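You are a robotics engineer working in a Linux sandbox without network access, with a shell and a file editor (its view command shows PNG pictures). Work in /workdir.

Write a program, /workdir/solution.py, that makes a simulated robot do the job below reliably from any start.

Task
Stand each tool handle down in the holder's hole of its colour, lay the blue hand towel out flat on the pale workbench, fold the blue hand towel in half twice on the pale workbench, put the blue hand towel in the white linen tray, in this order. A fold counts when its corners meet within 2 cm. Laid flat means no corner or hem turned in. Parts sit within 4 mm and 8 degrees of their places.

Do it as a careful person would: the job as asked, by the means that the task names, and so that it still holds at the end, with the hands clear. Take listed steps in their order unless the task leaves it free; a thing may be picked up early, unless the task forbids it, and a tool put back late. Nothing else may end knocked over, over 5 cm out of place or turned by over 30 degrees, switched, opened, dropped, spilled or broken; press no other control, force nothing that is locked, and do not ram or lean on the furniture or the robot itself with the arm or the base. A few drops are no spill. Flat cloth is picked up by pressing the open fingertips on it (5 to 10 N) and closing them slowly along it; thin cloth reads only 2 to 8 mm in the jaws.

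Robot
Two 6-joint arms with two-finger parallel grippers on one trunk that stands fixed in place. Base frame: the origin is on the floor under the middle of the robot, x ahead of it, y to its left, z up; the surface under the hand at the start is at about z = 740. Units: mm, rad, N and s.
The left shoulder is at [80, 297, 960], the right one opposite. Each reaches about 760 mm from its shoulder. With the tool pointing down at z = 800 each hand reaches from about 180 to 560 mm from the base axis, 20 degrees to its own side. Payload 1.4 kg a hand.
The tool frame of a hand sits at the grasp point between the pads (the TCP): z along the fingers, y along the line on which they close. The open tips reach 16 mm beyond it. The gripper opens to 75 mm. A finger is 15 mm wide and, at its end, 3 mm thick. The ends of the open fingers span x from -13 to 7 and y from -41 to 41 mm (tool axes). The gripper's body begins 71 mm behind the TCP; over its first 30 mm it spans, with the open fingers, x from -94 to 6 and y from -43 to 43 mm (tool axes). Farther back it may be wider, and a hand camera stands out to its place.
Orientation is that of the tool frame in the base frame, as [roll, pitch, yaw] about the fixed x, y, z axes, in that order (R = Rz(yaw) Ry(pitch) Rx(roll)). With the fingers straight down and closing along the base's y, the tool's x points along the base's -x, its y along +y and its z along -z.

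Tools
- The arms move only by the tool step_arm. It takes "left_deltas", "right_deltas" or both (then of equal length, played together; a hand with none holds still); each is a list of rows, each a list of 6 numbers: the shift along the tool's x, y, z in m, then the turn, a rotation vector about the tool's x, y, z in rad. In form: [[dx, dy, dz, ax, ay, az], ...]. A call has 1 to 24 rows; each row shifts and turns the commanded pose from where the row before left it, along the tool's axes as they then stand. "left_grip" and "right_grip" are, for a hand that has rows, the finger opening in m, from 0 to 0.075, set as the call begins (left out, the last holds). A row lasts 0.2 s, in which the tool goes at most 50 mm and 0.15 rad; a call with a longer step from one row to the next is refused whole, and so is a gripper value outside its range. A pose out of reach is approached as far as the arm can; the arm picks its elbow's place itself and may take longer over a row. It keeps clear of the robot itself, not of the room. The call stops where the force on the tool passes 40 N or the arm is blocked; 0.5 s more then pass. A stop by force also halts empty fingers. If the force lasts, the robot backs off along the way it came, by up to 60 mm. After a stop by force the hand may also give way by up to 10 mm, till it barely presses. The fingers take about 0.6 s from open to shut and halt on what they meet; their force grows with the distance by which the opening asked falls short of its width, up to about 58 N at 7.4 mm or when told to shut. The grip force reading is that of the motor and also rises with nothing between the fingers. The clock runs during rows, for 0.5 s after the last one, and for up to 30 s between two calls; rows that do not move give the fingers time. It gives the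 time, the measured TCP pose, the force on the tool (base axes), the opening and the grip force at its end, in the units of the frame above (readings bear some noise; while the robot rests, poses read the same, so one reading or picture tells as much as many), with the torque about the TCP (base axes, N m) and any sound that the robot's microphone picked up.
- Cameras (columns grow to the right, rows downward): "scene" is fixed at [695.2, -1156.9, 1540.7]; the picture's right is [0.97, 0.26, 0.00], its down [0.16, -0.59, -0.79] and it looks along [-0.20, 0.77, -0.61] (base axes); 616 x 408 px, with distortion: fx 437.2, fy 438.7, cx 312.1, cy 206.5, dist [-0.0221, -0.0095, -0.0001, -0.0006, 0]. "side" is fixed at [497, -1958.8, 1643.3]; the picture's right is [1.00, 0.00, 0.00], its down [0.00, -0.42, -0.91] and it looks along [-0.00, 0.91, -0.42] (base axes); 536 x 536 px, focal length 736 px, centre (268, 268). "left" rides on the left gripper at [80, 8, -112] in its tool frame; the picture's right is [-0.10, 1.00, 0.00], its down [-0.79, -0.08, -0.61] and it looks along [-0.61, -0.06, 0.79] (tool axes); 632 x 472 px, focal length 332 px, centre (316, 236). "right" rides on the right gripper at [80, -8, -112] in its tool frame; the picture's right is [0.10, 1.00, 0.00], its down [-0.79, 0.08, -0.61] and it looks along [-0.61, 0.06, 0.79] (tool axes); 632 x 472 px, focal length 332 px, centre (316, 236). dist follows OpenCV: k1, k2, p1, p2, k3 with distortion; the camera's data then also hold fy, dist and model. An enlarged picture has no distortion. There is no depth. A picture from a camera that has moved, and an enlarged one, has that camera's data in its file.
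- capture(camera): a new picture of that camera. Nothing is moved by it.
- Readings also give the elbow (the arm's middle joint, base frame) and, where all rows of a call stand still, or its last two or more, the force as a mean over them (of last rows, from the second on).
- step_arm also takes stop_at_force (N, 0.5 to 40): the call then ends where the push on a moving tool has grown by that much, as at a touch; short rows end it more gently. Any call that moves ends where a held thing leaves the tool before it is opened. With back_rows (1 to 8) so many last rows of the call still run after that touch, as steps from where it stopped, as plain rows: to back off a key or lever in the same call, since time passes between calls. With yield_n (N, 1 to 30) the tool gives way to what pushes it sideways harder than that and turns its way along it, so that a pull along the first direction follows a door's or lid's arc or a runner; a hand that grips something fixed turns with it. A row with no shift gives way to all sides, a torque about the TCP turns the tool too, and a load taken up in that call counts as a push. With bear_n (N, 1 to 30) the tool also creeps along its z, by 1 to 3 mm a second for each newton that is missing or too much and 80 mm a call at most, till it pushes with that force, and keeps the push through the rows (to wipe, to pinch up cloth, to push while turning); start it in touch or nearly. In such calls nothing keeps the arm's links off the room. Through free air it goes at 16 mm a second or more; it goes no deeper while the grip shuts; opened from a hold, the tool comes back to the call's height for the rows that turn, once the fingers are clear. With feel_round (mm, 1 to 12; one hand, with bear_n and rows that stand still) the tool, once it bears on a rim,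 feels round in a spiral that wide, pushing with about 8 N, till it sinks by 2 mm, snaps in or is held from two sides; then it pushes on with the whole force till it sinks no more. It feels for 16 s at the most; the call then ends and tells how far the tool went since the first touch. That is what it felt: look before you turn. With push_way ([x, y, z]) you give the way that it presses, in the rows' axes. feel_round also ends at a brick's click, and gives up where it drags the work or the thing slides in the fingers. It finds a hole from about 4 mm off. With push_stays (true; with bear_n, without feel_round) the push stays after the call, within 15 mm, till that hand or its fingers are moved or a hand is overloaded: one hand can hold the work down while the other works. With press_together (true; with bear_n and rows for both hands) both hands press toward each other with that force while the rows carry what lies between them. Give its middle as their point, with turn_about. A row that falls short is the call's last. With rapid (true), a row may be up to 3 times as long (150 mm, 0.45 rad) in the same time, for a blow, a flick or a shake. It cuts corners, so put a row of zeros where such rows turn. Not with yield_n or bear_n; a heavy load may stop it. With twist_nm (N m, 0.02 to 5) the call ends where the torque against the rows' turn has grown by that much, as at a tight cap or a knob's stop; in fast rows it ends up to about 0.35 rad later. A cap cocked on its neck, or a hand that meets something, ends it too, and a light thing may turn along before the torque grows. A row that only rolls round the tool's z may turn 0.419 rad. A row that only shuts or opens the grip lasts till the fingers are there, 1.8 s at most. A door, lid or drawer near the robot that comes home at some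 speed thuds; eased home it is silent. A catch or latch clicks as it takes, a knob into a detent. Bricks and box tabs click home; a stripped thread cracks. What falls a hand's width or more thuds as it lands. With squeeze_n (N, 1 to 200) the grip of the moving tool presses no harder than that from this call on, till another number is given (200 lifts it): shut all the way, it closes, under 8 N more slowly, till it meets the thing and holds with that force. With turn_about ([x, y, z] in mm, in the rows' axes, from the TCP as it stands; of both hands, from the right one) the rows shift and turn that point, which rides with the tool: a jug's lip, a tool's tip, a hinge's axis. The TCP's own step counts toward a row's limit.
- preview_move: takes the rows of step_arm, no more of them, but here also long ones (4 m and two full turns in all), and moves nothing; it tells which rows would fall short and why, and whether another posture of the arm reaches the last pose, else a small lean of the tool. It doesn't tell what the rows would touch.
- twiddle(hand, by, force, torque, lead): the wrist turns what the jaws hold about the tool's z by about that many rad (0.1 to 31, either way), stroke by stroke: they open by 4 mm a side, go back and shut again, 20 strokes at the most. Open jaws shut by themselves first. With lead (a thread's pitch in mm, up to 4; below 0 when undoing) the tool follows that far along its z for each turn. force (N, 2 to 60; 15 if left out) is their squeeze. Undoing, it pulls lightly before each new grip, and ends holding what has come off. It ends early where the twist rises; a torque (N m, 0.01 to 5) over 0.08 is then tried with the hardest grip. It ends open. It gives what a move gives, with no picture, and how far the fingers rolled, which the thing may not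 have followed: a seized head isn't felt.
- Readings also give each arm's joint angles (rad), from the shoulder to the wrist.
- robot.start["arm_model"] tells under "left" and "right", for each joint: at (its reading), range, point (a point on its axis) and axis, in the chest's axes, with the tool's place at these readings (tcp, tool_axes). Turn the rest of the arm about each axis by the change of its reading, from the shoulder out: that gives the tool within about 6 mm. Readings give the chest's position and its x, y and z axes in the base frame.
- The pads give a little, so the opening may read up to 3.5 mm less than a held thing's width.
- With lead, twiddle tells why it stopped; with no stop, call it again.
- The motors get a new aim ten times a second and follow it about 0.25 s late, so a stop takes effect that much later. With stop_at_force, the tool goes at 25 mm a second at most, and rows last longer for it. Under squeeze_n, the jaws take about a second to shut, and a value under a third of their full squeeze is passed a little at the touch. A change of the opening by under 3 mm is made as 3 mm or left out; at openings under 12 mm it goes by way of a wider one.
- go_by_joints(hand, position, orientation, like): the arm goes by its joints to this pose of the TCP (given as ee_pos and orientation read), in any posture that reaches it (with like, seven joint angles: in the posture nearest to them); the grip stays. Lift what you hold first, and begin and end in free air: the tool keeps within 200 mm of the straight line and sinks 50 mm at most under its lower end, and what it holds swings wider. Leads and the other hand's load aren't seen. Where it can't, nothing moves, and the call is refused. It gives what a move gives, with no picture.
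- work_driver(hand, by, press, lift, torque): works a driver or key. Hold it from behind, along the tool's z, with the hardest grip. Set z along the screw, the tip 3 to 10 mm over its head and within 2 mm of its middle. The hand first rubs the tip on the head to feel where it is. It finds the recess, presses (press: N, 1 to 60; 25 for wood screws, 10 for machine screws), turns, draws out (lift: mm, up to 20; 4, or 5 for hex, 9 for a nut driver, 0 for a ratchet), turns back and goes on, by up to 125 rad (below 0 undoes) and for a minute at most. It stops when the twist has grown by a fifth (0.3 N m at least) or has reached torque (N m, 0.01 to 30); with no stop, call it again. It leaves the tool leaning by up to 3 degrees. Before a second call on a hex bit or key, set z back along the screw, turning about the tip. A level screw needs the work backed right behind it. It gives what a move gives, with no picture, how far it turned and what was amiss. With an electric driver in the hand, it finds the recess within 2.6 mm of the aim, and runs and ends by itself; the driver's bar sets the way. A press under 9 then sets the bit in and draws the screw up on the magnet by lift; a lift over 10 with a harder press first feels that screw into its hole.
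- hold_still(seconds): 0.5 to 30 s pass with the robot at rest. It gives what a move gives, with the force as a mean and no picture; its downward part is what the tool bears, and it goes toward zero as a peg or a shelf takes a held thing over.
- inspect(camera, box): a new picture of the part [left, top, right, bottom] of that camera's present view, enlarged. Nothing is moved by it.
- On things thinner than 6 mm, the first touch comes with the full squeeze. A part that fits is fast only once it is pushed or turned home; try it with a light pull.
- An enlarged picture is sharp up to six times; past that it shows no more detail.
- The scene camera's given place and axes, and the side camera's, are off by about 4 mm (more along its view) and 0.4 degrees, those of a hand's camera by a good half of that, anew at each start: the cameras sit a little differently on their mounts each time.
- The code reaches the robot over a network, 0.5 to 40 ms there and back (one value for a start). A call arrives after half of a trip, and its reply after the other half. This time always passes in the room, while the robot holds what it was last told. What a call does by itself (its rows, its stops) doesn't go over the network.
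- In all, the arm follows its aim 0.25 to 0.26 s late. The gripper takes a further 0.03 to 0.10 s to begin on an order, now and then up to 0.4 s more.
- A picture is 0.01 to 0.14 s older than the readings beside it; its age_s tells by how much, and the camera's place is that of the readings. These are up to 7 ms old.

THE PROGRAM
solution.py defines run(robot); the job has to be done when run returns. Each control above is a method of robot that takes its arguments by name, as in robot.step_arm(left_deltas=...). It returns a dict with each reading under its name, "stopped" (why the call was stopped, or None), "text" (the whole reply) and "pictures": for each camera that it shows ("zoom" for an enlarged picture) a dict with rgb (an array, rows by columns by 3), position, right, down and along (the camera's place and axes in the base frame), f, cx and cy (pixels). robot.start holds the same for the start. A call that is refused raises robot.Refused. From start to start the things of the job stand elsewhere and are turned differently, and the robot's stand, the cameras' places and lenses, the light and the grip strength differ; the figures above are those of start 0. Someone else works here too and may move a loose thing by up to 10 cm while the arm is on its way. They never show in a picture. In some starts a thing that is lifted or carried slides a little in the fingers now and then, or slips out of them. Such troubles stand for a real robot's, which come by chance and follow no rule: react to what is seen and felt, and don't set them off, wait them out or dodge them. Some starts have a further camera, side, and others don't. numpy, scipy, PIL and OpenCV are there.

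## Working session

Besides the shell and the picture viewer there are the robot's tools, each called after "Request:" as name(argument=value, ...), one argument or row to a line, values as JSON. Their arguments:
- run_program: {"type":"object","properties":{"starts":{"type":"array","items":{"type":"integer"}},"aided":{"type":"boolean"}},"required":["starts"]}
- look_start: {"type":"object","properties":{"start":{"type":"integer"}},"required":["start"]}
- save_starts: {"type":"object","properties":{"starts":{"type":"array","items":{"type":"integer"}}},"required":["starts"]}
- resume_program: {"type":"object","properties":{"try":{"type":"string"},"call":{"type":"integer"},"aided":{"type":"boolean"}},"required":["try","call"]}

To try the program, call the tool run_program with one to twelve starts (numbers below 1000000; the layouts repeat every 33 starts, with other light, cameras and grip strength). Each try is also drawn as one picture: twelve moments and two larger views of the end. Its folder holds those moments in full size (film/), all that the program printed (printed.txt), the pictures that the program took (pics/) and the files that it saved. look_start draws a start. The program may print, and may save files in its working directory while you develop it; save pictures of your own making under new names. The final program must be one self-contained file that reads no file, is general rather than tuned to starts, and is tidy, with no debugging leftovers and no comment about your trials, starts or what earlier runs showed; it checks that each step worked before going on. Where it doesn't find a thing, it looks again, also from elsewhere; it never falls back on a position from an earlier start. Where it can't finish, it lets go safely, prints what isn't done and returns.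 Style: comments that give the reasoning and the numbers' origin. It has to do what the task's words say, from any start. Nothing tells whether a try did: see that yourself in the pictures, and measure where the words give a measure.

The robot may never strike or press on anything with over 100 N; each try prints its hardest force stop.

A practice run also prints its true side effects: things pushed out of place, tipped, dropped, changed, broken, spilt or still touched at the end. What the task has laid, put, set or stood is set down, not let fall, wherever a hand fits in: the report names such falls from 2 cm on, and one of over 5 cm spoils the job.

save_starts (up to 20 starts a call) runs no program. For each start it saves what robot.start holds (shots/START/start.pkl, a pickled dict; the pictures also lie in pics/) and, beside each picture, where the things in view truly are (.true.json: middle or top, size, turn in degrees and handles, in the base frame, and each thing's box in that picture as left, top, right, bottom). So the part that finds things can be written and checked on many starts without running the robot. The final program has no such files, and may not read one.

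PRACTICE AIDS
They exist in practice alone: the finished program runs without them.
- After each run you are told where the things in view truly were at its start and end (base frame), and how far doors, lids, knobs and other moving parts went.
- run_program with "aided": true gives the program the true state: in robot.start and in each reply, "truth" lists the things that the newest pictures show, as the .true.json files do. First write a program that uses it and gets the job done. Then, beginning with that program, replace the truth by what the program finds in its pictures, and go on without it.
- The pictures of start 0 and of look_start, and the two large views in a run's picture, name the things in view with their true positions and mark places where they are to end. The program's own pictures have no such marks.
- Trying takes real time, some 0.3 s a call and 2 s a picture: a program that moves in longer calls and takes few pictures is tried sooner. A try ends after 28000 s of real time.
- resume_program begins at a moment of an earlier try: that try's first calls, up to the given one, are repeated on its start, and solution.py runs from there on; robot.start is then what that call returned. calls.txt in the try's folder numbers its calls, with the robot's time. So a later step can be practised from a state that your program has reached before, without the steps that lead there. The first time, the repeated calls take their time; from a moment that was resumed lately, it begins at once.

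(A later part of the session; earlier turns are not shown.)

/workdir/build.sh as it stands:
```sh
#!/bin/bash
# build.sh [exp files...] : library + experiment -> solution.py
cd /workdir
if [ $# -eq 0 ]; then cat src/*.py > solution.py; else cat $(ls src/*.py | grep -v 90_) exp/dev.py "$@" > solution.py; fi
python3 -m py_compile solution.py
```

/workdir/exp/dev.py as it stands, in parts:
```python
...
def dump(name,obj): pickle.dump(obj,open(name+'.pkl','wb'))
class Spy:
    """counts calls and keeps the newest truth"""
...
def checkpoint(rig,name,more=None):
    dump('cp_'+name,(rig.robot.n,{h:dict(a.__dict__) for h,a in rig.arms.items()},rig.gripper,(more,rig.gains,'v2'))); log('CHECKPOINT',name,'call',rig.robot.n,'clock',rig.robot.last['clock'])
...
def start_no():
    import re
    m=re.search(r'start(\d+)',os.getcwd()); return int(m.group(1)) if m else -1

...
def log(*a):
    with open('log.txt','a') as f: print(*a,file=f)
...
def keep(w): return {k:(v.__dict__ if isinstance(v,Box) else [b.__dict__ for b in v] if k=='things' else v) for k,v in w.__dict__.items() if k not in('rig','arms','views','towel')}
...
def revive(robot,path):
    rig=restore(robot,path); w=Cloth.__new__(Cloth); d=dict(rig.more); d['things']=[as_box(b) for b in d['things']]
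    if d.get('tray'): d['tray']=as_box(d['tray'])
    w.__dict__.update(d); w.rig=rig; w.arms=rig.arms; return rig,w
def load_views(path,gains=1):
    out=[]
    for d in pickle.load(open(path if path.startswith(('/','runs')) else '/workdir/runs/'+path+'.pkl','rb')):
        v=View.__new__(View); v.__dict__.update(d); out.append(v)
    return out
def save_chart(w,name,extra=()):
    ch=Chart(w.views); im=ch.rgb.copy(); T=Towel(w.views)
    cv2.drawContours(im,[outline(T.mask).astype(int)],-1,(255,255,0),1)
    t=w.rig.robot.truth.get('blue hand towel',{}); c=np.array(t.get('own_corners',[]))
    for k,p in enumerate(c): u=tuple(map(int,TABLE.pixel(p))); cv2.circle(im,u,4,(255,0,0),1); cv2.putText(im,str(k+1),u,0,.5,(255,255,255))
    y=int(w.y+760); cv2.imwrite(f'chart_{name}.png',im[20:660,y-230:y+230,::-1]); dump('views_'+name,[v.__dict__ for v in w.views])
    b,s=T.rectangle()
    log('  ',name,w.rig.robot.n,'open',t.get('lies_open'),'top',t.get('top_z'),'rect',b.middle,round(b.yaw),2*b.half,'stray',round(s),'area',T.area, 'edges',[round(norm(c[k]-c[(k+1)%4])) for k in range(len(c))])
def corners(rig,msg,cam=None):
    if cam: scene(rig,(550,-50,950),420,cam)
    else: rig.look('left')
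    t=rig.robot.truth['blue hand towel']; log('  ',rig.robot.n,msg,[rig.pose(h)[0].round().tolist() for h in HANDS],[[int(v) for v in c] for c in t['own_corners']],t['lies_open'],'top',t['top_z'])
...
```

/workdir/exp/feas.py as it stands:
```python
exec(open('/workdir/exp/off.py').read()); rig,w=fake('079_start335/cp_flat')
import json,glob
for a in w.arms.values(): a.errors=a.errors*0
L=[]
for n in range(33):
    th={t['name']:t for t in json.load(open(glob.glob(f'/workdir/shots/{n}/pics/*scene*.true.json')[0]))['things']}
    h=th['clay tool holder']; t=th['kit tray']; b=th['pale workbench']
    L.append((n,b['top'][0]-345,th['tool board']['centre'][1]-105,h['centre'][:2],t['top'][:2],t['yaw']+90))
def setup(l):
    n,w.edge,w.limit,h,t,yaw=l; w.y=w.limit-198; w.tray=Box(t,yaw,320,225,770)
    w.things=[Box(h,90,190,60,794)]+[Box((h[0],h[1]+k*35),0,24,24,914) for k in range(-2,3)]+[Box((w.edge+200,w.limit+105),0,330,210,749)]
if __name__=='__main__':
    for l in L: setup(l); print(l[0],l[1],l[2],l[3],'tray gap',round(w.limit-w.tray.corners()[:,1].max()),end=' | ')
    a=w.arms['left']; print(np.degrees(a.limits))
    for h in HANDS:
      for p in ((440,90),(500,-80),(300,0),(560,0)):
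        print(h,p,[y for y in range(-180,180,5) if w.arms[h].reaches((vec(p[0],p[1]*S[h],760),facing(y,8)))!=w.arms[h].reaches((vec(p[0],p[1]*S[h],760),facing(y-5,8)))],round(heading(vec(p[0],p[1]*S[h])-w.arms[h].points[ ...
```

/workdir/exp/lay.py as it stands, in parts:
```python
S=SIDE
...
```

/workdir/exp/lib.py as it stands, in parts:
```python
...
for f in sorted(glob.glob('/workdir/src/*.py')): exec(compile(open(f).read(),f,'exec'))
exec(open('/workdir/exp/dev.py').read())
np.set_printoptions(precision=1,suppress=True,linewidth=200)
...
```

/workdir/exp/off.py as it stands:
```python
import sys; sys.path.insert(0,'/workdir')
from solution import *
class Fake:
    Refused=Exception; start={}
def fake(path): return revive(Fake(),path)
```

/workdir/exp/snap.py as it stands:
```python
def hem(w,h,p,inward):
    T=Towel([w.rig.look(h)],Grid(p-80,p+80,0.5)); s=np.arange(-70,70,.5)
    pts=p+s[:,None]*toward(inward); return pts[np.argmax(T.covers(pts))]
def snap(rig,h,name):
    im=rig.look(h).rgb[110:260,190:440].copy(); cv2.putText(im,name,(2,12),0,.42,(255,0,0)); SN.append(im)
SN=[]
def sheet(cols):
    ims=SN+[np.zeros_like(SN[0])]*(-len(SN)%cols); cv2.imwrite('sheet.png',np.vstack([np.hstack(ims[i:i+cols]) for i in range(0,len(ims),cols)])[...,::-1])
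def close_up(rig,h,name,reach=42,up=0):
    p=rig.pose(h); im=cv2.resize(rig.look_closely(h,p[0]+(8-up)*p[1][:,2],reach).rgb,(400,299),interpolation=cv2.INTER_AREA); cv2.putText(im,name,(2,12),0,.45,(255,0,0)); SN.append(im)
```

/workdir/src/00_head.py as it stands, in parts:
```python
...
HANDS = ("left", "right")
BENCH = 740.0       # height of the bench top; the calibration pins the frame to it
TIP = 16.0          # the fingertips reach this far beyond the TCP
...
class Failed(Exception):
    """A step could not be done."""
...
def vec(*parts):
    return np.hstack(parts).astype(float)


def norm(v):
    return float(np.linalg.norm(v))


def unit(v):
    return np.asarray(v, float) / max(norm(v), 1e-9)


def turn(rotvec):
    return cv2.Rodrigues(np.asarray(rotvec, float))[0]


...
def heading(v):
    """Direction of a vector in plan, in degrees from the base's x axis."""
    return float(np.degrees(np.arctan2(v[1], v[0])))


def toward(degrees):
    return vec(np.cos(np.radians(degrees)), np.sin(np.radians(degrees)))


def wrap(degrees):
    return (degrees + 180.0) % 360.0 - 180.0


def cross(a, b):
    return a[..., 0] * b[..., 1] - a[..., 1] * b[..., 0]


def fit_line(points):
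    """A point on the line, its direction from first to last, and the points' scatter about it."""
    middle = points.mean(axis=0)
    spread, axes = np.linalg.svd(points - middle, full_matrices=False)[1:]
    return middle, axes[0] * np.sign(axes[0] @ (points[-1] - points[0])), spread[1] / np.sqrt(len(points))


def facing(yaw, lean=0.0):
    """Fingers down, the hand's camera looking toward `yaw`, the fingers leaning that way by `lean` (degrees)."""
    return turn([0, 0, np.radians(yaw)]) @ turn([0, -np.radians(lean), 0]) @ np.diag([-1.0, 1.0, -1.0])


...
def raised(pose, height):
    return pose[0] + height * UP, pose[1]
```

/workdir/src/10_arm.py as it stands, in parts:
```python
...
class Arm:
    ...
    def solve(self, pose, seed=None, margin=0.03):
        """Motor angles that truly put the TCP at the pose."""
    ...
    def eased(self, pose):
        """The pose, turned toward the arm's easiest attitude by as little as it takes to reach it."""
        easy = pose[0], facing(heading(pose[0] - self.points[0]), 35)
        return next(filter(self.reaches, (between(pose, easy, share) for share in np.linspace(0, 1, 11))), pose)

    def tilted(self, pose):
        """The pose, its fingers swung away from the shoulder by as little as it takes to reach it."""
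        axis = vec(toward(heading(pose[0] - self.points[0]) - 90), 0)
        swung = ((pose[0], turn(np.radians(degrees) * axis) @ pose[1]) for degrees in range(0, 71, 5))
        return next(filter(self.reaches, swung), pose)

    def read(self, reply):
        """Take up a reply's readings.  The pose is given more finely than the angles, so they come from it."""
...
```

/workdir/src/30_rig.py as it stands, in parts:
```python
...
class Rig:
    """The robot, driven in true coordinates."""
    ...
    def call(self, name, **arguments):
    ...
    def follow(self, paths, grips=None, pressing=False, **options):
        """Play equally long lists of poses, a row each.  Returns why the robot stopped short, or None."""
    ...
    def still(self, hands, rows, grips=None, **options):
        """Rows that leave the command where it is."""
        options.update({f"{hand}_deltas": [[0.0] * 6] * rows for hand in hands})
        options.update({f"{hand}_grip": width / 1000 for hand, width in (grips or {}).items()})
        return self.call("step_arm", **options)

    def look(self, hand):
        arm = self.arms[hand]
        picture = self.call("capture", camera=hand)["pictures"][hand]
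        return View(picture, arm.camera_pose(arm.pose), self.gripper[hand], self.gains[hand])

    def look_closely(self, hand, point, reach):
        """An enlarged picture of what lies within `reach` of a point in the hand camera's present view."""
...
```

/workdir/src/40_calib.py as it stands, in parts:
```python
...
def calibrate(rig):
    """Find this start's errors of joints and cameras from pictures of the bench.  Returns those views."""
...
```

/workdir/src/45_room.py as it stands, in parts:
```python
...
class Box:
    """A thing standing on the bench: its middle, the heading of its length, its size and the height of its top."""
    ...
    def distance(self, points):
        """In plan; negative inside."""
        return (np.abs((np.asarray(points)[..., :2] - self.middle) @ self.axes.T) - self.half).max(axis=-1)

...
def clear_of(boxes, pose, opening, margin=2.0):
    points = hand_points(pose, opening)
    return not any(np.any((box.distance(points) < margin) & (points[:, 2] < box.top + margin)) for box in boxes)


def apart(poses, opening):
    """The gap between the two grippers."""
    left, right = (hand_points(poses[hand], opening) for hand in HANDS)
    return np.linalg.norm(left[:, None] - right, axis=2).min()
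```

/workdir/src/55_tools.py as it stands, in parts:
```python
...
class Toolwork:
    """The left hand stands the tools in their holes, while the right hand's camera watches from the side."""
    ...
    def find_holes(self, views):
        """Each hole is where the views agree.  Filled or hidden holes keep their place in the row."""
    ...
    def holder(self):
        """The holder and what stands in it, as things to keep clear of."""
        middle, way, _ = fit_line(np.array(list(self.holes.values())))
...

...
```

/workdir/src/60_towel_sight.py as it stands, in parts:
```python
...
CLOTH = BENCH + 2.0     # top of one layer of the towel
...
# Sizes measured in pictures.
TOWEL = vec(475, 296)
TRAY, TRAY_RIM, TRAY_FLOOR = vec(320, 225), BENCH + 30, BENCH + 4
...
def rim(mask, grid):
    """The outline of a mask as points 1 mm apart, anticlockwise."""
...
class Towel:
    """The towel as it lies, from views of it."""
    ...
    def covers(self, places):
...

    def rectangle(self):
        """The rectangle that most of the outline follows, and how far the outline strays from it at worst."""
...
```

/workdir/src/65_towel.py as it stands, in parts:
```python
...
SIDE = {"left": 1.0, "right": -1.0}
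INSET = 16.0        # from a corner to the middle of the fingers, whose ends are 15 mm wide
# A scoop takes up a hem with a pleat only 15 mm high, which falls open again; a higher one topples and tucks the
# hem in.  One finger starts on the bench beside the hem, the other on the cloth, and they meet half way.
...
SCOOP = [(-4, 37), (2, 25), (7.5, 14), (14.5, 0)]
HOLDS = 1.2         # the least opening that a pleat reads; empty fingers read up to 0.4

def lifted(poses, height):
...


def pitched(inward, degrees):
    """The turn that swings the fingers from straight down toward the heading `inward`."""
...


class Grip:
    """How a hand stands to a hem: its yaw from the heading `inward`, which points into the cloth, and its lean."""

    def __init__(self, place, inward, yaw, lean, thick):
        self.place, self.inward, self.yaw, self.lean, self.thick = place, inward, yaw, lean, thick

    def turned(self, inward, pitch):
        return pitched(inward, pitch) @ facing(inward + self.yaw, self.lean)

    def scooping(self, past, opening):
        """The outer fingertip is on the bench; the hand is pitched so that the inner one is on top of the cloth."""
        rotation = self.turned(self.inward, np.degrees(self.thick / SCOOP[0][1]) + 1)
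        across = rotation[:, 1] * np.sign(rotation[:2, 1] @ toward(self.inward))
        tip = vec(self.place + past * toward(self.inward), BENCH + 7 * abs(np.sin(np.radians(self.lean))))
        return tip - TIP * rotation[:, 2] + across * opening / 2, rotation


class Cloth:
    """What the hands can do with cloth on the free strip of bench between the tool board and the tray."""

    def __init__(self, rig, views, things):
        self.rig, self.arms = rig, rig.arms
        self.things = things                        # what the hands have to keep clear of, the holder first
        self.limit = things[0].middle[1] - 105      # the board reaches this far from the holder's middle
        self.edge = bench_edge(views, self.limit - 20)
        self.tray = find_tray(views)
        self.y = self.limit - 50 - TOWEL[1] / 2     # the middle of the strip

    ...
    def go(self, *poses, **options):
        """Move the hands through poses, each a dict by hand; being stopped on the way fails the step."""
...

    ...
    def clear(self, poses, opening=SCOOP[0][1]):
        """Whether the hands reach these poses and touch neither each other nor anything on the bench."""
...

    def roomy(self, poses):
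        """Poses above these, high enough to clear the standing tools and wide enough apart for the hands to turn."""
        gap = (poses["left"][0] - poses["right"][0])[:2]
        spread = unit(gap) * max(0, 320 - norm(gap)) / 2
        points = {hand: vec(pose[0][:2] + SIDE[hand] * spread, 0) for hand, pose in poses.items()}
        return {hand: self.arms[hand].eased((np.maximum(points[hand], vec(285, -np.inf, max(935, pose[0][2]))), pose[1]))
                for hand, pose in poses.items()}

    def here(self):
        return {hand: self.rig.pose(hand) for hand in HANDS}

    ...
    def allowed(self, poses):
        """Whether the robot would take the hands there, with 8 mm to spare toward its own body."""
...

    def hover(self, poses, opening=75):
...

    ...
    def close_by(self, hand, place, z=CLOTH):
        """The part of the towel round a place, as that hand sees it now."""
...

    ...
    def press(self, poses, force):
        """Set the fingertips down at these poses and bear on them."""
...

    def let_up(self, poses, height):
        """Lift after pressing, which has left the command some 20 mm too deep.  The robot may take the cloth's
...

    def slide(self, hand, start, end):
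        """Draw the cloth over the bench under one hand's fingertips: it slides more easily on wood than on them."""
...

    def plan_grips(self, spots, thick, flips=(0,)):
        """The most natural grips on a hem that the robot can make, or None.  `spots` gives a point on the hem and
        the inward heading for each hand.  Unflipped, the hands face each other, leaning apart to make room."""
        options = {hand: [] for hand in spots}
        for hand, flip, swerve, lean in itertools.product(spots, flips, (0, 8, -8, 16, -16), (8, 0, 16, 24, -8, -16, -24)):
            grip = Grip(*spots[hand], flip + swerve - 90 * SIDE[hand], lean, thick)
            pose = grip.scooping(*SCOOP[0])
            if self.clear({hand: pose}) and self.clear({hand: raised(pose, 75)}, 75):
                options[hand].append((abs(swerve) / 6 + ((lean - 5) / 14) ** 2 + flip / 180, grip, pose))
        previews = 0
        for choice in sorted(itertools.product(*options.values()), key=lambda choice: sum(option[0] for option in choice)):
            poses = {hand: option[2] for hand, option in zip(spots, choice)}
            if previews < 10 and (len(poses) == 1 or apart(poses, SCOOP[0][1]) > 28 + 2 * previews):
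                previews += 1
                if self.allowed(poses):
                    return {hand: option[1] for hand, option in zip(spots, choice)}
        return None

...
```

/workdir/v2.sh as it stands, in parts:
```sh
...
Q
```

```bash
cd /workdir && ./v2.sh
```

```text
0 37 8 8 [2.8, 2.4] 
     37: L -0/0 h0.8 t0.3 R -0/0 h-0.2 t-0.4
     25: L 9/-2 h2.1 t0.2 R 6/3 h-0.5 t-0.5
     13: L 13/4 h1.2 t-0.0 R 10/11 h-1.2 t-0.8
     0: L 42/9 h1.3 t0.1 R 11/15 h-0.8 t-0.8
-45 37 8 0 [2.4, 2.4] 
     37: L -0/0 h1.1 t0.5 R -0/0 h-0.6 t0.0
     25: L -0/-1 h0.7 t0.4 R 1/7 h1.0 t-0.5
     13: L -1/12 h0.6 t0.4 R 5/15 h1.5 t-0.7
     0: L -2/18 h1.2 t0.5 R 9/19 h2.0 t-0.8
-90 30 8 8 [2.8, 2.4] 
     30: L -0/0 h-0.5 t0.2 R -0/-1 h2.4 t-0.7
     20: L -0/3 h-0.7 t0.4 R -0/1 h1.8 t-0.7
     10: L -1/8 h-0.8 t0.3 R -0/8 h1.6 t-0.7
     0: L -1/12 h-0.6 t0.4 R -0/10 h3.5 t-1.2
30 30 8 0 [2.8, 2.1] 
     30: L -0/0 h-1.1 t-0.4 R -0/0 h-4.3 t0.1
     20: L 1/0 h-0.2 t0.3 R 5/-1 h-2.8 t-0.3
     10: L 6/0 h-0.0 t0.3 R 27/-5 h-1.8 t-0.5
     0: L 8/0 h-0.2 t0.3 R 26/-5 h-0.3 t-0.8
-127 37 14 8 [2.8, 2.4] 
     37: L -0/0 h-1.2 t-0.0 R -0/0 h-1.6 t-0.4
     25: L -0/4 h0.2 t0.4 R -0/7 h-0.6 t-0.4
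     13: L -0/10 h1.3 t0.7 R -0/16 h1.4 t-1.2
     0: L -0/17 h1.6 t0.6 R -0/18 h4.5 t-1.6
   ! 222 ['stopped in row 1 (right hand): the held thing left the tool; the commanded pose is now the measured one']
-67 37 14 0 [1.8, 2.1] 
     37: L -0/0 h0.7 t0.1 R -0/-0 h3.4 t-0.6
     25: L -0/-1 h0.7 t0.2 R -0/2 h2.8 t-0.3
     13: L -0/3 h-0.1 t0.2 R -0/8 h0.3 t0.2
     0: L -1/3 h2.2 t0.7 R -0/13 h2.0 t-0.5
-22 37 4 0 [2.1, 3.1] 
     37: L -0/0 h-1.8 t-0.2 R -0/0 h-1.3 t-0.4
     25: L -0/0 h-1.1 t0.1 R -0/-1 h-1.1 t-0.5
     13: L -0/0 h-1.0 t-0.0 R -1/-2 h-0.9 t-0.6
     0: L -1/-2 h-0.5 t0.1 R 6/-0 h-0.4 t-0.7
```

View /tmp/m.png

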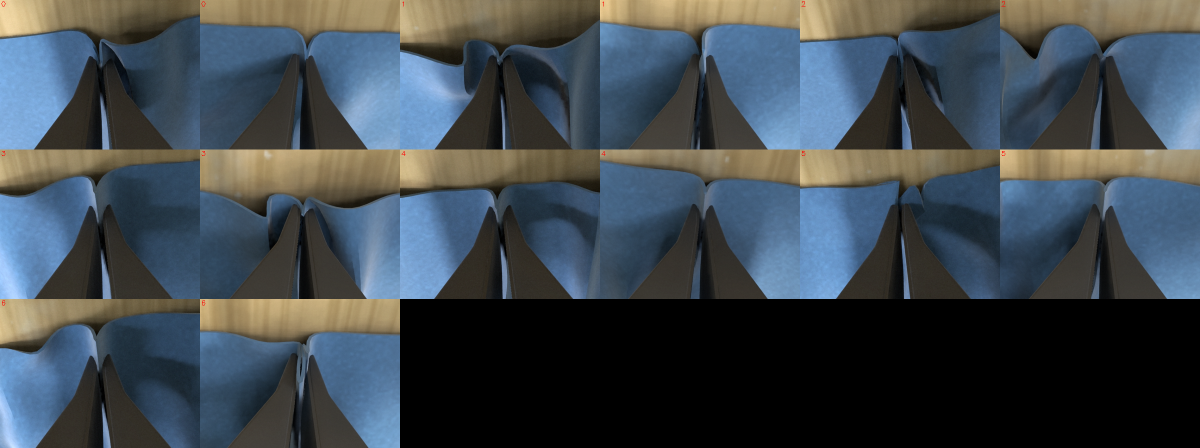

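```bash
cd /workdir && cat > exp/feas3.py <<'E'
__name__='x'; exec(open('/workdir/exp/feas.py').read())
import sys
BODY=Box((0,0),90,900,352,915)
Q0=vec(0.4,0.4,1.6,1.0,1.57,0.2)
def ok(h,pose):
    try: return w.arms[h].solve(pose,Q0,margin=0.10)[2]>0.6
    except OutOfReach: return False
def adapt(h,p,psi,pitch,lean):
    radial=heading(p-w.arms[h].points[0]); yaw=psi-90*S[h]; y2=radial+np.clip(wrap(yaw-radial),-106,106); sw=abs(wrap(y2-yaw))
    R=pitched(psi,pitch)@facing(y2,lean)
    for t in range(0,61,6):
        pose=p,pitched(radial,t)@R
        if ok(h,pose): return pose,round(sw),t
    return None,99,99
def pair(c,z,psi,width,pitch,lean,op):
    r={h:adapt(h,vec(c+S[h]*width/2*toward(psi+90),z),psi,pitch,lean) for h in HANDS}
    if any(v[0] is None for v in r.values()): return 'ik'
    P={h:v[0] for h,v in r.items()}
    if not all(clear_of(w.things+[w.tray],p,op,10) for p in P.values()): return 'things'
    if not all(clear_of([BODY],p,op,0) and p[0][0]>235 for p in P.values()): return 'body'
    if apart(P,op)<30: return 'apart'
    return max(v[1] for v in r.values()),max(v[2] for v in r.values())
def trial(C,psi,sgn):
    way=sgn*toward(psi); k=Box(C,psi,236,296,0).corners()
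    if k[:,0].min()<w.edge+10 or k[:,1].max()>w.limit-10 or w.tray.distance(k).min()<10: return None
    c=pair(C,760,psi-90*np.sign(psi),205,0,14,37)
    if isinstance(c,str): return None
    a=pair(C-117*way,775,psi,262,sgn*10,6,37)
    if isinstance(a,str): return None
    b=pair(C+140*way,985,psi,262,sgn*15,6,0)
    if isinstance(b,str): return None
    return 3*(c[0]+c[1])+sum(a)+.6*sum(b),c,a,b
for li in map(int,sys.argv[1:]):
    setup(L[li]); print('layout',li,w.edge,w.limit)
    for psi in (-70,-55,45,55,70,85):
        for sgn in (1,-1):
            res=[(r,cx,dy) for dy in range(170,280,20) for cx in range(390,471,20) for r in [trial(vec(cx,w.limit-dy),psi,sgn)] if r]
            print('  ',psi,sgn,len(res),min(res) if res else '',flush=True)
E
(python3 exp/feas3.py 0 25 > /tmp/a.txt &  python3 exp/feas3.py 2 7 > /tmp/b.txt; wait); cat /tmp/a.txt /tmp/b.txt
```

```text
layout 0 237.0 135.0
   -70 1 0 
   -70 -1 6 ((88.0, (0, 0), (16, 42), (32, 18)), 430, 190)
   -55 1 0 
   -55 -1 3 ((77.8, (2, 0), (4, 48), (15, 18)), 450, 210)
   45 1 0 
   45 -1 6 ((81.2, (0, 6), (8, 30), (24, 18)), 450, 210)
   55 1 0 
   55 -1 8 ((80.0, (0, 0), (17, 30), (37, 18)), 450, 230)
   70 1 0 
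   70 -1 11 ((91.8, (0, 0), (24, 30), (45, 18)), 430, 190)
   85 1 2 ((118.6, (0, 0), (55, 18), (34, 42)), 470, 170)
   85 -1 15 ((110.6, (0, 0), (35, 30), (58, 18)), 430, 190)
layout 25 187.0 185.0
   -70 1 0 
   -70 -1 12 ((77.4, (0, 0), (18, 30), (37, 12)), 410, 190)
   -55 1 0 
   -55 -1 8 ((59.0, (0, 0), (5, 36), (18, 12)), 430, 230)
   45 1 0 
   45 -1 11 ((53.4, (0, 0), (3, 30), (16, 18)), 430, 210)
   55 1 0 
   55 -1 12 ((70.8, (0, 0), (12, 30), (30, 18)), 430, 230)
   70 1 0 
   70 -1 12 ((85.6, (0, 0), (25, 24), (49, 12)), 410, 270)
   85 1 0 
   85 -1 9 ((111.19999999999999, (0, 0), (35, 30), (59, 18)), 430, 250)
layout 2 187.0 135.0
   -70 1 0 
   -70 -1 13 ((83.2, (0, 0), (13, 42), (29, 18)), 410, 210)
   -55 1 0 
   -55 -1 6 ((67.2, (1, 0), (3, 42), (14, 18)), 430, 210)
   45 1 0 
   45 -1 8 ((52.599999999999994, (0, 0), (7, 24), (24, 12)), 430, 210)
   55 1 0 
   55 -1 12 ((69.4, (0, 0), (16, 24), (37, 12)), 430, 230)
   70 1 0 
   70 -1 12 ((87.19999999999999, (0, 0), (26, 24), (50, 12)), 410, 230)
   85 1 0 
   85 -1 9 ((110.6, (0, 0), (35, 30), (58, 18)), 430, 190)
layout 7 187.0 235.0
   -70 1 0 
   -70 -1 20 ((75.8, (0, 0), (20, 24), (41, 12)), 410, 210)
   -55 1 0 
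   -55 -1 9 ((60.599999999999994, (0, 0), (9, 30), (24, 12)), 430, 230)
   45 1 0 
   45 -1 11 ((51.8, (0, 0), (2, 30), (15, 18)), 430, 250)
   55 1 0 
   55 -1 12 ((68.6, (0, 0), (8, 36), (23, 18)), 430, 230)
   70 1 0 
   70 -1 12 ((87.0, (0, 0), (18, 36), (37, 18)), 410, 230)
   85 1 2 ((108.4, (0, 0), (52, 12), (32, 42)), 470, 250)
   85 -1 5 ((113.4, (0, 0), (33, 36), (56, 18)), 430, 270)
```

```bash
cd /workdir && python3 - <<'E'
s=open('src/65_towel.py').read()
# --- grips
a=s.index("# A scoop takes up"); b=s.index("HOLDS =")
s=s[:a]+'''# Ways to gather a pleat, stage by stage: how far the first finger is past the aim, and the opening.
# A scoop takes up a hem with a pleat only 15 mm high, which falls open again; a higher one topples and tucks the
# hem in.  One finger starts on the bench beside the hem, the other on the cloth, and they meet half way.
SCOOP = [(-4, 37), (2, 25), (7.5, 14), (14.5, 0)]
PINCH = [(-opening / 2, opening) for opening in (37, 25, 14, 0)]        # both fingers on the cloth
LAYER = 1.6         # the thickness of the cloth under a fingertip
'''+s[b:]
a=s.index("class Grip:"); b=s.index("class Cloth:")
s=s[:a]+'''class Grip:
    """How a hand takes the cloth: its fingers close along the heading `way`, which at a hem points into the cloth.
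    Its yaw is counted from that heading."""

    def __init__(self, place, way, yaw, lean, stages=SCOOP, layers=1):
        self.place, self.way, self.yaw, self.lean, self.stages, self.layers = place, way, yaw, lean, stages, layers

    def pose(self, stage=0):
        """In a scoop, the hand is pitched so that one fingertip is on the bench and the other on the cloth."""
        past, opening = self.stages[stage]
        thick = LAYER * self.layers
        pitch, height = (0, thick) if self.stages is PINCH else (np.degrees(thick / self.stages[0][1]) + 1, 0)
        rotation = pitched(self.way, pitch) @ facing(self.way + self.yaw, self.lean)
        across = rotation[:, 1] * np.sign(rotation[:2, 1] @ toward(self.way))
        tip = vec(self.place + past * toward(self.way), BENCH + height + 7 * abs(np.sin(np.radians(self.lean))))
        return tip - TIP * rotation[:, 2] + across * opening / 2, rotation


'''+s[b:]
a=s.index("    def plan_grips")
s=s[:a]+'''    def plan_grips(self, spots, swerves=(0, 8, -8, 16, -16), **kind):
        """The most natural grips that the robot can make, or None.  `spots` gives each hand's place and way.
        The hands face each other, leaning apart to make room."""
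        options = {hand: [] for hand in spots}
        for hand, swerve, lean in itertools.product(spots, swerves, (8, 0, 13, 18, 24, -8, -16, -24)):
            grip = Grip(*spots[hand], swerve - 90 * SIDE[hand], lean, **kind)
            if self.clear({hand: grip.pose()}) and self.clear({hand: raised(grip.pose(), 75)}, 75):
                options[hand].append((abs(swerve) / 6 + ((lean - 5) / 14) ** 2, grip))
        previews = 0
        for choice in sorted(itertools.product(*options.values()), key=lambda choice: sum(cost for cost, _ in choice)):
            grips = {hand: grip for hand, (_, grip) in zip(spots, choice)}
            poses = {hand: grip.pose() for hand, grip in grips.items()}
            if previews < 10 and (len(poses) == 1 or apart(poses, SCOOP[0][1]) > 30 + 2 * previews):
                previews += 1
                if self.allowed(poses):
                    return grips
        return None

    def take(self, grips):
        """Gather the pleats, with the hands over their places, and lift them a little."""
        openings = [opening for _, opening in next(iter(grips.values())).stages]
        stages = [{hand: grip.pose(stage) for hand, grip in grips.items()} for stage in range(len(openings))]
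        self.go(lifted(stages[0], 40), grips=dict.fromkeys(grips, openings[0]))
        self.press(stages[0], PRESS)
        for (before, after), opening in zip(itertools.pairwise(stages), openings[1:]):
            options = {f"{hand}_grip": opening / 1000 for hand in grips}
            for hand, (point, rotation) in before.items():
                # The fingers drag the hand about as they close; most of that is taken back at each stage.
                shift = after[hand][0] - point + 0.6 * vec((point - self.rig.pose(hand)[0])[:2], 0)
                options[f"{hand}_deltas"] = [[*(rotation.T @ shift / 3000), 0, 0, 0]] * 3
            self.rig.call("step_arm", bear_n=PRESS, **options)
        self.let_up(stages[-1], 20)
        self.check_hold(grips)

    def holding(self):
        return [hand for hand in HANDS if HOLDS < self.arms[hand].opening < 14]

    def check_hold(self, hands):
        if set(hands) - set(self.holding()):
            raise Failed("the towel is not in the fingers")

    def carry(self, *poses, **options):
        self.go(*poses, **options)
        self.check_hold(poses[0])

    def release(self, hands, opening=50):
        self.rig.still(hands, 4, grips=dict.fromkeys(hands, opening))
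        self.go({hand: self.arms[hand].tilted(raised(self.rig.pose(hand), 60)) for hand in hands}, speed=80)

    def holds(self, hand, place, z, way, pitch, lean):
        """The pose of a hand that holds cloth which trails toward `way`, as near as its wrist and reach allow."""
        arm = self.arms[hand]
        radial = heading(place - arm.points[0][:2])
        yaw = radial + np.clip(wrap(way - 90 * SIDE[hand] - radial), -104, 104)       # the wrist rolls by 118 degrees
        return arm.tilted((vec(place, z), pitched(way, pitch) @ facing(yaw, lean)))

    def pair(self, middle, z, way, pitch, width, lean=8):
        """Both hands, facing each other along an edge of the cloth that runs across the heading `way`."""
        return {hand: self.holds(hand, middle + SIDE[hand] * width / 2 * toward(way + 90), z, way, pitch, lean) for hand in HANDS}
'''
s=s.replace("HOLDS = 1.2","PRESS = 8.0\nHOLDS = 1.2")
open('src/65_towel.py','w').write(s)

s=open('src/60_towel_sight.py').read()
s=s.replace("TOWEL = vec(475, 296)","TOWEL = vec(470, 293)")
s+='''
    def sides(self, way):
        """The rectangle's four corners from lines fitted to its sides: far left, near left, near right and
        far right, when one looks toward the heading `way`."""
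        box = self.rectangle()[0]
        quarters = round(wrap(way - box.yaw) / 90)
        box = Box(box.middle, box.yaw + 90 * quarters, *(2 * np.roll(box.half, quarters)), CLOTH)
        local = (self.rim - box.middle) @ box.axes.T
        lines = []
        for axis, sign in ((0, 1), (1, 1), (0, -1), (1, -1)):
            near = (np.abs(local[:, axis] - sign * box.half[axis]) < 14) & (np.abs(local[:, 1 - axis]) < box.half[1 - axis] - 18)
            if near.sum() < 30:
                raise Failed("the towel has no four straight sides")
            lines.append(fit_line(self.rim[near][np.argsort(local[near, 1 - axis])])[:2])
        return [a + u * cross(b - a, v) / cross(u, v) for (a, u), (b, v) in zip(lines, lines[1:] + lines[:1])]
'''
open('src/60_towel_sight.py','w').write(s)
E
cat > src/70_towelwork.py <<'E'


# ---------------------------------------------------------------- spreading, folding and putting away the towel

# The swing that lays the towel out, row by row: x from its far end, height from the hanging one, pitch.  The hands
# go forward briskly and come back down as the free hem swings out, so that it lands flat and pointing away.
SWING = [(-130, 0, 95), (-65, 0, 95), (0, 0, 95), (0, -15, 95), (-8, -53, 92), (-45, -75, 88), (-90, -97, 84),
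         (-135, -125, 78), (-175, -160, 70)]
SWING_END = 700.0       # the arms reach no farther at that height
# Laying down a hanging piece: how far the hands still are from its end, and their height, in its lengths.
LAYING = [(1.12, 1.12), (1.06, 1.04), (0.64, 0.83), (0.21, 0.36)]


class Towelwork(Cloth):

    # ---- laying it out flat

    @staticmethod
    def lies(towel, size, slack):
        """Whether the outline is a rectangle of that size."""
        box, stray = towel.rectangle()
        return np.all(np.abs(2 * box.half - sorted(size)[::-1]) < slack) and stray < slack

    def free_hem(self, towel):
        """The left and right corner of a short hem that lies free on the robot's side of the towel, or None."""
        def doubt(pair):
            left, right = pair
            length = (right.index - left.index) % len(towel.rim)
            return (min(left.flaw, 3) + min(right.flaw, 3) + abs(length - TOWEL[1]) / 20
                    + (wrap(heading(left.point - right.point) - 90) / 50) ** 2)

        pair = min(itertools.permutations(towel.corners, 2), key=doubt, default=None)
        return dict(zip(HANDS, pair)) if pair and doubt(pair) < 7 else None

    @staticmethod
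    def spot(hand, corner):
        """Where a hand scoops up the short hem at its corner, and the way into the cloth."""
        along = corner.ahead if hand == "left" else corner.behind
        return corner.point + INSET * along, heading(along) + 90 * SIDE[hand]

    def draw(self, corners):
        """Draw the corner that lies worst toward where the hands can best take it."""
        best = {hand: vec(self.edge + 135, self.y + SIDE[hand] * 125) for hand in corners}
        hand = max(corners, key=lambda hand: norm(corners[hand].point - best[hand]))
        inside = 54 * corners[hand].inward
        self.slide(hand, corners[hand].point + inside, best[hand] + inside)

    def take_hem(self, corners, grips):
        self.hover({hand: raised(grip.pose(), 75) for hand, grip in grips.items()})
        for hand, grip in grips.items():
            near = self.close_by(hand, corners[hand].point)
            corner = min(near.corners, key=lambda corner: norm(corner.point - corners[hand].point))
            if norm(corner.point - corners[hand].point) > 25:
                raise Failed("the corner is no longer where it was")
            place, way = self.spot(hand, corner)
            line = place + np.arange(-30, 30, 0.5)[:, None] * toward(way)
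            grip.place = line[np.argmax(near.covers(line))]
        self.take(grips)

    def swing_out(self):
        """Hang the towel from the held hem, and lay it out with that hem near the robot."""
        width, top = 245, BENCH + TOWEL[0] + 3

        def at(x, z, pitch):
            return self.pair(vec(x, self.y), z, 0, pitch, width)

        self.carry(at(310, 900, 5), at(340, 1020, 35), at(420, 1150, 65), at(SWING_END - 195, top + 5, 92), speed=150)
        for width in np.arange(253, TOWEL[1] + 5, 10):      # spread the hands till the hem holds them back
            self.carry(at(SWING_END - 195, top, 95), speed=60)
            reached = norm(self.rig.pose("left")[0] - self.rig.pose("right")[0])
            if reached < width - 9:
                break
        width = reached
        self.rig.call("hold_still", seconds=2)
        swing = [at(SWING_END + dx, top + dz, pitch) for dx, dz, pitch in SWING]
        trouble = self.rig.follow({hand: [poses[hand] for poses in swing] for hand in HANDS}, rapid=True)
        if trouble:
            raise Failed(trouble)
        near = max(self.edge + 40, 255)
        self.carry(at(near + 70, BENCH + 95, 15), at(near + 30, BENCH + 50, 5), at(near, BENCH + 41, 0), speed=130)
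        self.release(HANDS)

    def spread(self, towel):
        """One step toward a flat towel."""
        corners = self.free_hem(towel)
        if not corners:
            raise Failed("no short hem lies free")
        grips = self.plan_grips({hand: self.spot(hand, corner) for hand, corner in corners.items()})
        if grips:
            self.take_hem(corners, grips)
            self.swing_out()
        else:
            self.draw(corners)

    # ---- folding it

    def fold(self, towel, layers, middle, way, forward):
        """Fold the piece across its length.  Taken up by the middle of its long sides, the two halves hang side by
        side.  They are laid down together about `middle`, the hands moving toward or away from the heading `way`."""
        far_left, near_left, near_right, far_right = towel.sides(towel.rectangle()[0].yaw)
        left, right = (far_left + near_left) / 2, (far_right + near_right) / 2
        half, across = (norm(far_left - near_left) + norm(far_right - near_right)) / 4, unit(left - right)
        lying, inset = heading(across) - 90, 11 + 3 * layers
        grips = self.plan_grips({"left": (left - inset * across, lying), "right": (right + inset * across, lying)},
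                                swerves=(0, 8, -8), stages=PINCH, layers=layers)
        if not grips:
            raise Failed("the hands can't get at the towel to fold it")
        width, lean = norm(left - right) - 2 * inset + 3, np.mean([grip.lean for grip in grips.values()])
        sign = -1 if forward else 1

        def at(short, z, pitch):
            return self.pair(middle + sign * (short - half / 2) * toward(way), BENCH + z, way, sign * pitch, width, lean)

        self.hover({hand: raised(grip.pose(), 60) for hand, grip in grips.items()}, PINCH[0][1])
        self.take(grips)
        self.carry(*[self.pair((left + right) / 2, BENCH + z, lying, pitch, width, lean) for z, pitch in ((0.7 * half, 5), (half + 36, 20))],
                   at(LAYING[0][0] * half, half + 34, 5), speed=120)
        self.rig.call("hold_still", seconds=1.5)
        self.carry(*[at(short * half, z * half, 10) for short, z in LAYING[1:]], at(15, 50, 10), at(0, 35, 10), speed=110)
        self.release(HANDS)

    # ---- putting it away

    def stow(self, towel):
        """Take the folded towel by the short side with its hems, and lay it in the tray."""
        far_left, near_left, near_right, far_right = towel.sides(0)
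        length, way = norm(far_left + near_left - far_right - near_right) / 2, heading(far_left + near_left - far_right - near_right)
        grips = self.plan_grips({"right": (far_right + STOW_AT * unit(near_right - far_right), way)}, stages=STOW, layers=4)
        if not grips:
            raise Failed("the hand can't get at the folded towel")
        grip = grips["right"]
        self.hover({"right": raised(grip.pose(), 60)}, STOW[0][1])
        self.take(grips)
        aside = (near_right + far_right) / 2 - grip.place
        shift = norm(aside) * toward(self.tray.yaw - 90)

        def at(short, z, pitch):
            place = self.tray.middle + shift + (short - length / 2 + 12) * toward(self.tray.yaw)
            return {"right": self.arms["right"].tilted((vec(place, TRAY_FLOOR + z), pitched(self.tray.yaw, pitch) @ facing(self.tray.yaw - 90, 0)))}

        def over(share, z, pitch):
            return {"right": self.arms["right"].tilted((vec(grip.place + share * length * toward(way), BENCH + z), pitched(way, pitch) @ facing(way + grip.yaw, 0)))}

        self.carry(over(0.2, 0.5 * length, 0), over(0.5, length + 75, 0), at(length, length + 70, 15), speed=120)
        self.rig.call("hold_still", seconds=1.5)
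        self.carry(*[at(short * (length - 12), z * length, 15) for short, z in LAYING[1:]], at(15, 55, 10), at(0, 42, 5), speed=110)
        self.release(["right"], 40)


STOW_AT = 55
STOW = [(-6, 50), (2, 35), (10, 20), (21, 0)]
E
sed -i 's/TOWEL\[1\] \/ 2     # the middle/TOWEL[1] \/ 2     # the middle/' src/65_towel.py
python3 - <<'E'
s=open('/workdir/exp/dev.py').read()
s=s.replace("w=Cloth.__new__(Cloth)","w=Towelwork.__new__(Towelwork)")
open('/workdir/exp/dev.py','w').write(s)
E
cat > exp/hooks.py <<'E'
S=SIDE
def truth(rig,msg,h='left',look=True):
    if look: rig.look(h)
    t=rig.robot.truth.get('blue hand towel')
    if not t: return
    c=np.array(t['own_corners']); d=lambda i,j: round(norm(c[i]-c[j]))
    log('  ',rig.robot.n,msg,c.astype(int).tolist(),'open',t['lies_open'],'top',t['top_z'],'pairs',d(0,3),d(1,2),'spread',max(d(i,j) for i in range(4) for j in range(4)))
_survey=Cloth.survey; NS=[0]
def survey(w):
    T=_survey(w); NS[0]+=1; save_chart(w,'%02d'%NS[0]); truth(w.rig,'   ',look=False); checkpoint(w.rig,'%02d'%NS[0],keep(w)); return T
Cloth.survey=survey
_take=Cloth.take
def take(w,grips):
    log('  take',[(g.place.round(),round(g.way),g.yaw,g.lean) for g in grips.values()])
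    try: _take(w,grips)
    finally:
        log('  held',[w.arms[h].opening for h in grips]); [close_up(w.rig,h,'held') for h in grips]; truth(w.rig,'taken',look=False); sheet(6)
Cloth.take=take
def in_tray(w):
    rig=w.rig; p=w.tray.middle; r=heading(p-w.arms['right'].points[0][:2])
    w.go({'right':w.arms['right'].tilted((vec(p-30*toward(r),930),facing(r,0)))},grips={'right':75}); v=rig.look('right')
    SN.append(cv2.resize(v.rgb,(400,299),interpolation=cv2.INTER_AREA)); sheet(6); truth(rig,'tray',look=False)
def begin(robot):
    rig=Rig(Spy(robot)); views=calibrate(rig); checkpoint(rig,'cal'); dump('views_cal',[w.__dict__ for w in views])
    tw=Toolwork(rig,views); tw.find_holes(views); return rig,Towelwork(rig,views,tw.holder())
def folds(w,T):
    w.fold(T,1,vec(max(440,w.edge+215),w.limit-220),50,True); T=w.survey()
    w.fold(T,2,vec(400,w.y-20),0,False); T=w.survey(); w.stow(T); in_tray(w)
E
cat > exp/t45.py <<'E'
def main(robot):
    n=start_no(); d=f'078_start{n}' if n==199 else f'079_start{n}'; rig,w=revive(robot,d+'/cp_flat'); folds(w,Towel(load_views(d+'/views_1')))
E
./build.sh exp/snap.py exp/hooks.py exp/t45.py
```

```text
(no output)
```

Request:
resume_program(
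  try="079_start333",
  call=97,
  aided=true,
)

```text
start 333: the program ran to its end; ended at 160 s after 22 calls; force stops 0; side effects: none; picture: runs/087_start333/film.png
truly, at the start (base frame, mm): clay tool holder middle [512.0, 290.0, 771.0], turned -90.0 degrees; red round brush middle [252.0, 295.0, 767.0], turned 135.0 degrees; blue flat brush middle [297.0, 296.0, 767.0], turned 135.0 degrees; green loop tool middle [342.0, 293.0, 767.0], turned 134.0 degrees; yellow ball tool middle [387.0, 295.0, 767.0], turned 139.0 degrees; black paddle tool middle [432.0, 294.0, 767.0], turned 137.0 degrees; blue hand towel middle [371.0, -109.0, 757.0], its own corners [[438.0, -85.0, 741.0], [466.0, -171.0, 789.0], [339.0, -223.0, 741.0], [176.0, -31.0, 734.0]], 35% lying open; pale workbench top [532.0, -100.0, 740.0], turned -90.0 degrees; kit tray top [418.0, -390.0, 744.0], turned -84.0 degrees; tool rest middle [342.0, 324.0, 757.0], turned -90.0 degrees; tool board middle [387.0, 290.0, 744.0], turned -90.0 degrees
truly, at the end (base frame, mm): clay tool holder middle [512.0, 290.0, 771.0], turned -90.0 degrees; red round brush middle [252.0, 295.0, 767.0], turned 135.0 degrees; blue flat brush middle [297.0, 296.0, 767.0], turned 135.0 degrees; green loop tool middle [342.0, 293.0, 767.0], turned 134.0 degrees; yellow ball tool middle [387.0, 295.0, 767.0], turned 139.0 degrees; black paddle tool middle [432.0, 294.0, 767.0], turned 137.0 degrees; blue hand towel middle [460.0, -25.0, 742.0], its own corners [[276.0, -30.0, 741.0], [516.0, -197.0, 741.0], [516.0, -205.0, 741.0], [271.0, -37.0, 741.0]], 51% lying open; pale workbench top [532.0, -100.0, 740.0], turned -90.0 degrees; kit tray top [418.0, -390.0, 744.0], turned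 -84.0 degrees; tool board middle [387.0, 290.0, 744.0], turned -90.0 degrees; tool rest middle [342.0, 324.0, 757.0], turned -90.0 degrees; white linen tray middle [418.0, -390.0, 755.0], turned -84.0 degrees
EXC OutOfReach("the right hand can't reach [633. -56. 923.]") [('main', 1748), ('folds', 1745), ('survey', 1728), ('survey', 1290), ('go', 1248), ('move', 407), ('follow', 364), ('commands', 225), ('solve', 180), ('invert', 174)]
```

```bash
cd /workdir && ./v2.sh
```

```text
  take [(array([463., 115.]), 1, -90.0, 8), (array([ 467., -148.]), 1, 90.0, 8)]
  held [2.2, 2.2]
   112 taken [[673, 150, 741], [688, -141, 741], [249, -162, 741], [243, 135, 741]] open 0.93 top 767.0 pairs 430 440 spread 526
```

View /tmp/m.png

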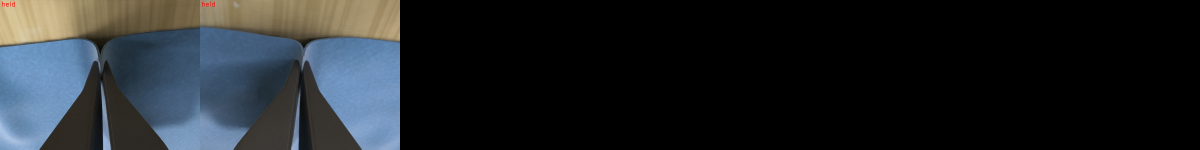

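```bash
cd /workdir && python3 - <<'E'
s=open('src/65_towel.py').read()
a=s.index("    def roomy"); b=s.index("    def here")
s=s[:a]+'''    def roomy(self, poses):
        """Poses above these, high enough to clear the standing tools.  The right hand makes room for both to turn."""
        most = {"left": np.inf, "right": poses["left"][0][1] - 310}
        return {hand: self.arms[hand].eased((np.clip(point, (285, -np.inf, 935), (540, most[hand], 1050)), rotation))
                for hand, (point, rotation) in poses.items()}

'''+s[b:]
open('src/65_towel.py','w').write(s)
E
./build.sh exp/snap.py exp/hooks.py exp/t45.py
```

```text
(no output)
```

Request:
resume_program(
  try="079_start333",
  call=97,
  aided=true,
)

```text
start 333: the program ran to its end; ended at 220 s after 69 calls; force stops 0; side effects: none; picture: runs/088_start333/film.png
truly, at the start (base frame, mm): clay tool holder middle [512.0, 290.0, 771.0], turned -90.0 degrees; red round brush middle [252.0, 295.0, 767.0], turned 135.0 degrees; blue flat brush middle [297.0, 296.0, 767.0], turned 135.0 degrees; green loop tool middle [342.0, 293.0, 767.0], turned 134.0 degrees; yellow ball tool middle [387.0, 295.0, 767.0], turned 139.0 degrees; black paddle tool middle [432.0, 294.0, 767.0], turned 137.0 degrees; blue hand towel middle [371.0, -109.0, 757.0], its own corners [[438.0, -85.0, 741.0], [466.0, -171.0, 789.0], [339.0, -223.0, 741.0], [176.0, -31.0, 734.0]], 35% lying open; pale workbench top [532.0, -100.0, 740.0], turned -90.0 degrees; kit tray top [418.0, -390.0, 744.0], turned -84.0 degrees; tool rest middle [342.0, 324.0, 757.0], turned -90.0 degrees; tool board middle [387.0, 290.0, 744.0], turned -90.0 degrees
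truly, at the end (base frame, mm): clay tool holder middle [512.0, 290.0, 771.0], turned -90.0 degrees; red round brush middle [252.0, 295.0, 767.0], turned 135.0 degrees; blue flat brush middle [297.0, 296.0, 767.0], turned 135.0 degrees; green loop tool middle [342.0, 293.0, 767.0], turned 134.0 degrees; yellow ball tool middle [387.0, 295.0, 767.0], turned 139.0 degrees; black paddle tool middle [432.0, 294.0, 767.0], turned 137.0 degrees; blue hand towel middle [388.0, -39.0, 744.0], its own corners [[454.0, -154.0, 742.0], [456.0, -152.0, 743.0], [457.0, -154.0, 744.0], [438.0, -158.0, 745.0]], 26% lying open; pale workbench top [532.0, -100.0, 740.0], turned -90.0 degrees; kit tray top [418.0, -390.0, 744.0], turned -84.0 degrees; tool board middle [387.0, 290.0, 744.0], turned -90.0 degrees; tool rest middle [342.0, 324.0, 757.0], turned -90.0 degrees; white linen tray middle [418.0, -390.0, 755.0], turned -84.0 degrees
EXC Failed("the hand can't get at the folded towel") [('main', 1746), ('folds', 1744), ('stow', 1518)]
```

```bash
cd /workdir && ./v2.sh
```

```text
  take [(array([463., 115.]), 1, -90.0, 8), (array([ 467., -148.]), 1, 90.0, 8)]
  held [2.2, 1.9]
   113 taken [[672, 146, 741], [688, -145, 741], [250, -162, 741], [246, 135, 741]] open 0.92 top 766.0 pairs 426 438 spread 523
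   01 131 open 0.51 top 755.0 rect [455.2 -34.3] -37 [296.1 233.8] stray 4 area 69576.0 edges [293, 9, 297, 9]
   131     [[273, -28, 741], [510, -200, 741], [507, -208, 741], [266, -34, 741]] open 0.51 top 755.0 pairs 9 9 spread 297
CHECKPOINT 01 call 131 clock 167.4
  take [(array([515.,  46.]), -37, -90.0, 8), (array([ 395., -114.]), -37, 90.0, 8)]
  held [1.9, 4.4]
   149 taken [[280, -47, 741], [494, -193, 741], [491, -196, 741], [277, -50, 741]] open 0.45 top 777.0 pairs 4 4 spread 260
   02 166 open 0.26 top 766.0 rect [388.4 -44.6] 88 [236.4 148.2] stray 5 area 35321.0 edges [3, 2, 19, 17]
   166     [[454, -154, 742], [456, -152, 743], [457, -154, 744], [438, -158, 745]] open 0.26 top 766.0 pairs 17 2 spread 19
CHECKPOINT 02 call 166 clock 220.4
```

View /tmp/m.png

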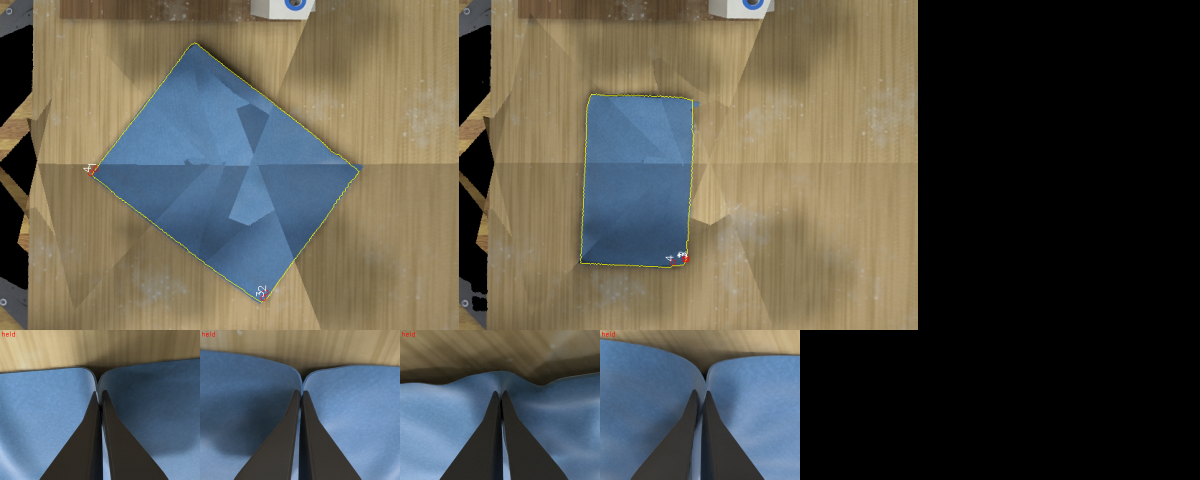

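```bash
cd /workdir && cat > exp/t46.py <<'E'
def main(robot):
    n=start_no(); d=f'078_start{n}' if n==199 else f'079_start{n}'; rig,w=revive(robot,d+'/cp_flat'); T=Towel(load_views(d+'/views_1'))
    fl,nl,nr,fr=T.sides(0); cs={'left':nl,'right':nr}
    def P(dx,dy,lean=0): return {h:Grip(cs[h]+vec(dx,-S[h]*dy),0,-90*S[h],lean,PINCH).pose() for h in HANDS}
    def see(name):
        w.go(lifted(P(25,-45),35),grips=dict.fromkeys(HANDS,50))
        for h in HANDS:
            im=cv2.resize(rig.look_closely(h,vec(cs[h]+vec(15,-S[h]*15),745),36).rgb,(400,299),interpolation=cv2.INTER_AREA); cv2.putText(im,name,(2,12),0,.45,(255,0,0)); SN.append(im)
        truth(rig,name); sheet(6)
    w.hover(lifted(P(25,-45),50),50); see('before')
    w.go(lifted(P(14,10),40),grips=dict.fromkeys(HANDS,0)); w.press(P(14,10),8); truth(rig,'pressing'); w.let_up(P(14,10),20); see('pressed')
    w.go(lifted(P(14,22),40),grips=dict.fromkeys(HANDS,0)); w.press(P(14,22),15); rig.still(HANDS,15,bear_n=15); truth(rig,'pressing'); w.let_up(P(14,22),20); see('pressed2')
E
./build.sh exp/snap.py exp/hooks.py exp/t46.py
```

```text
(no output)
```

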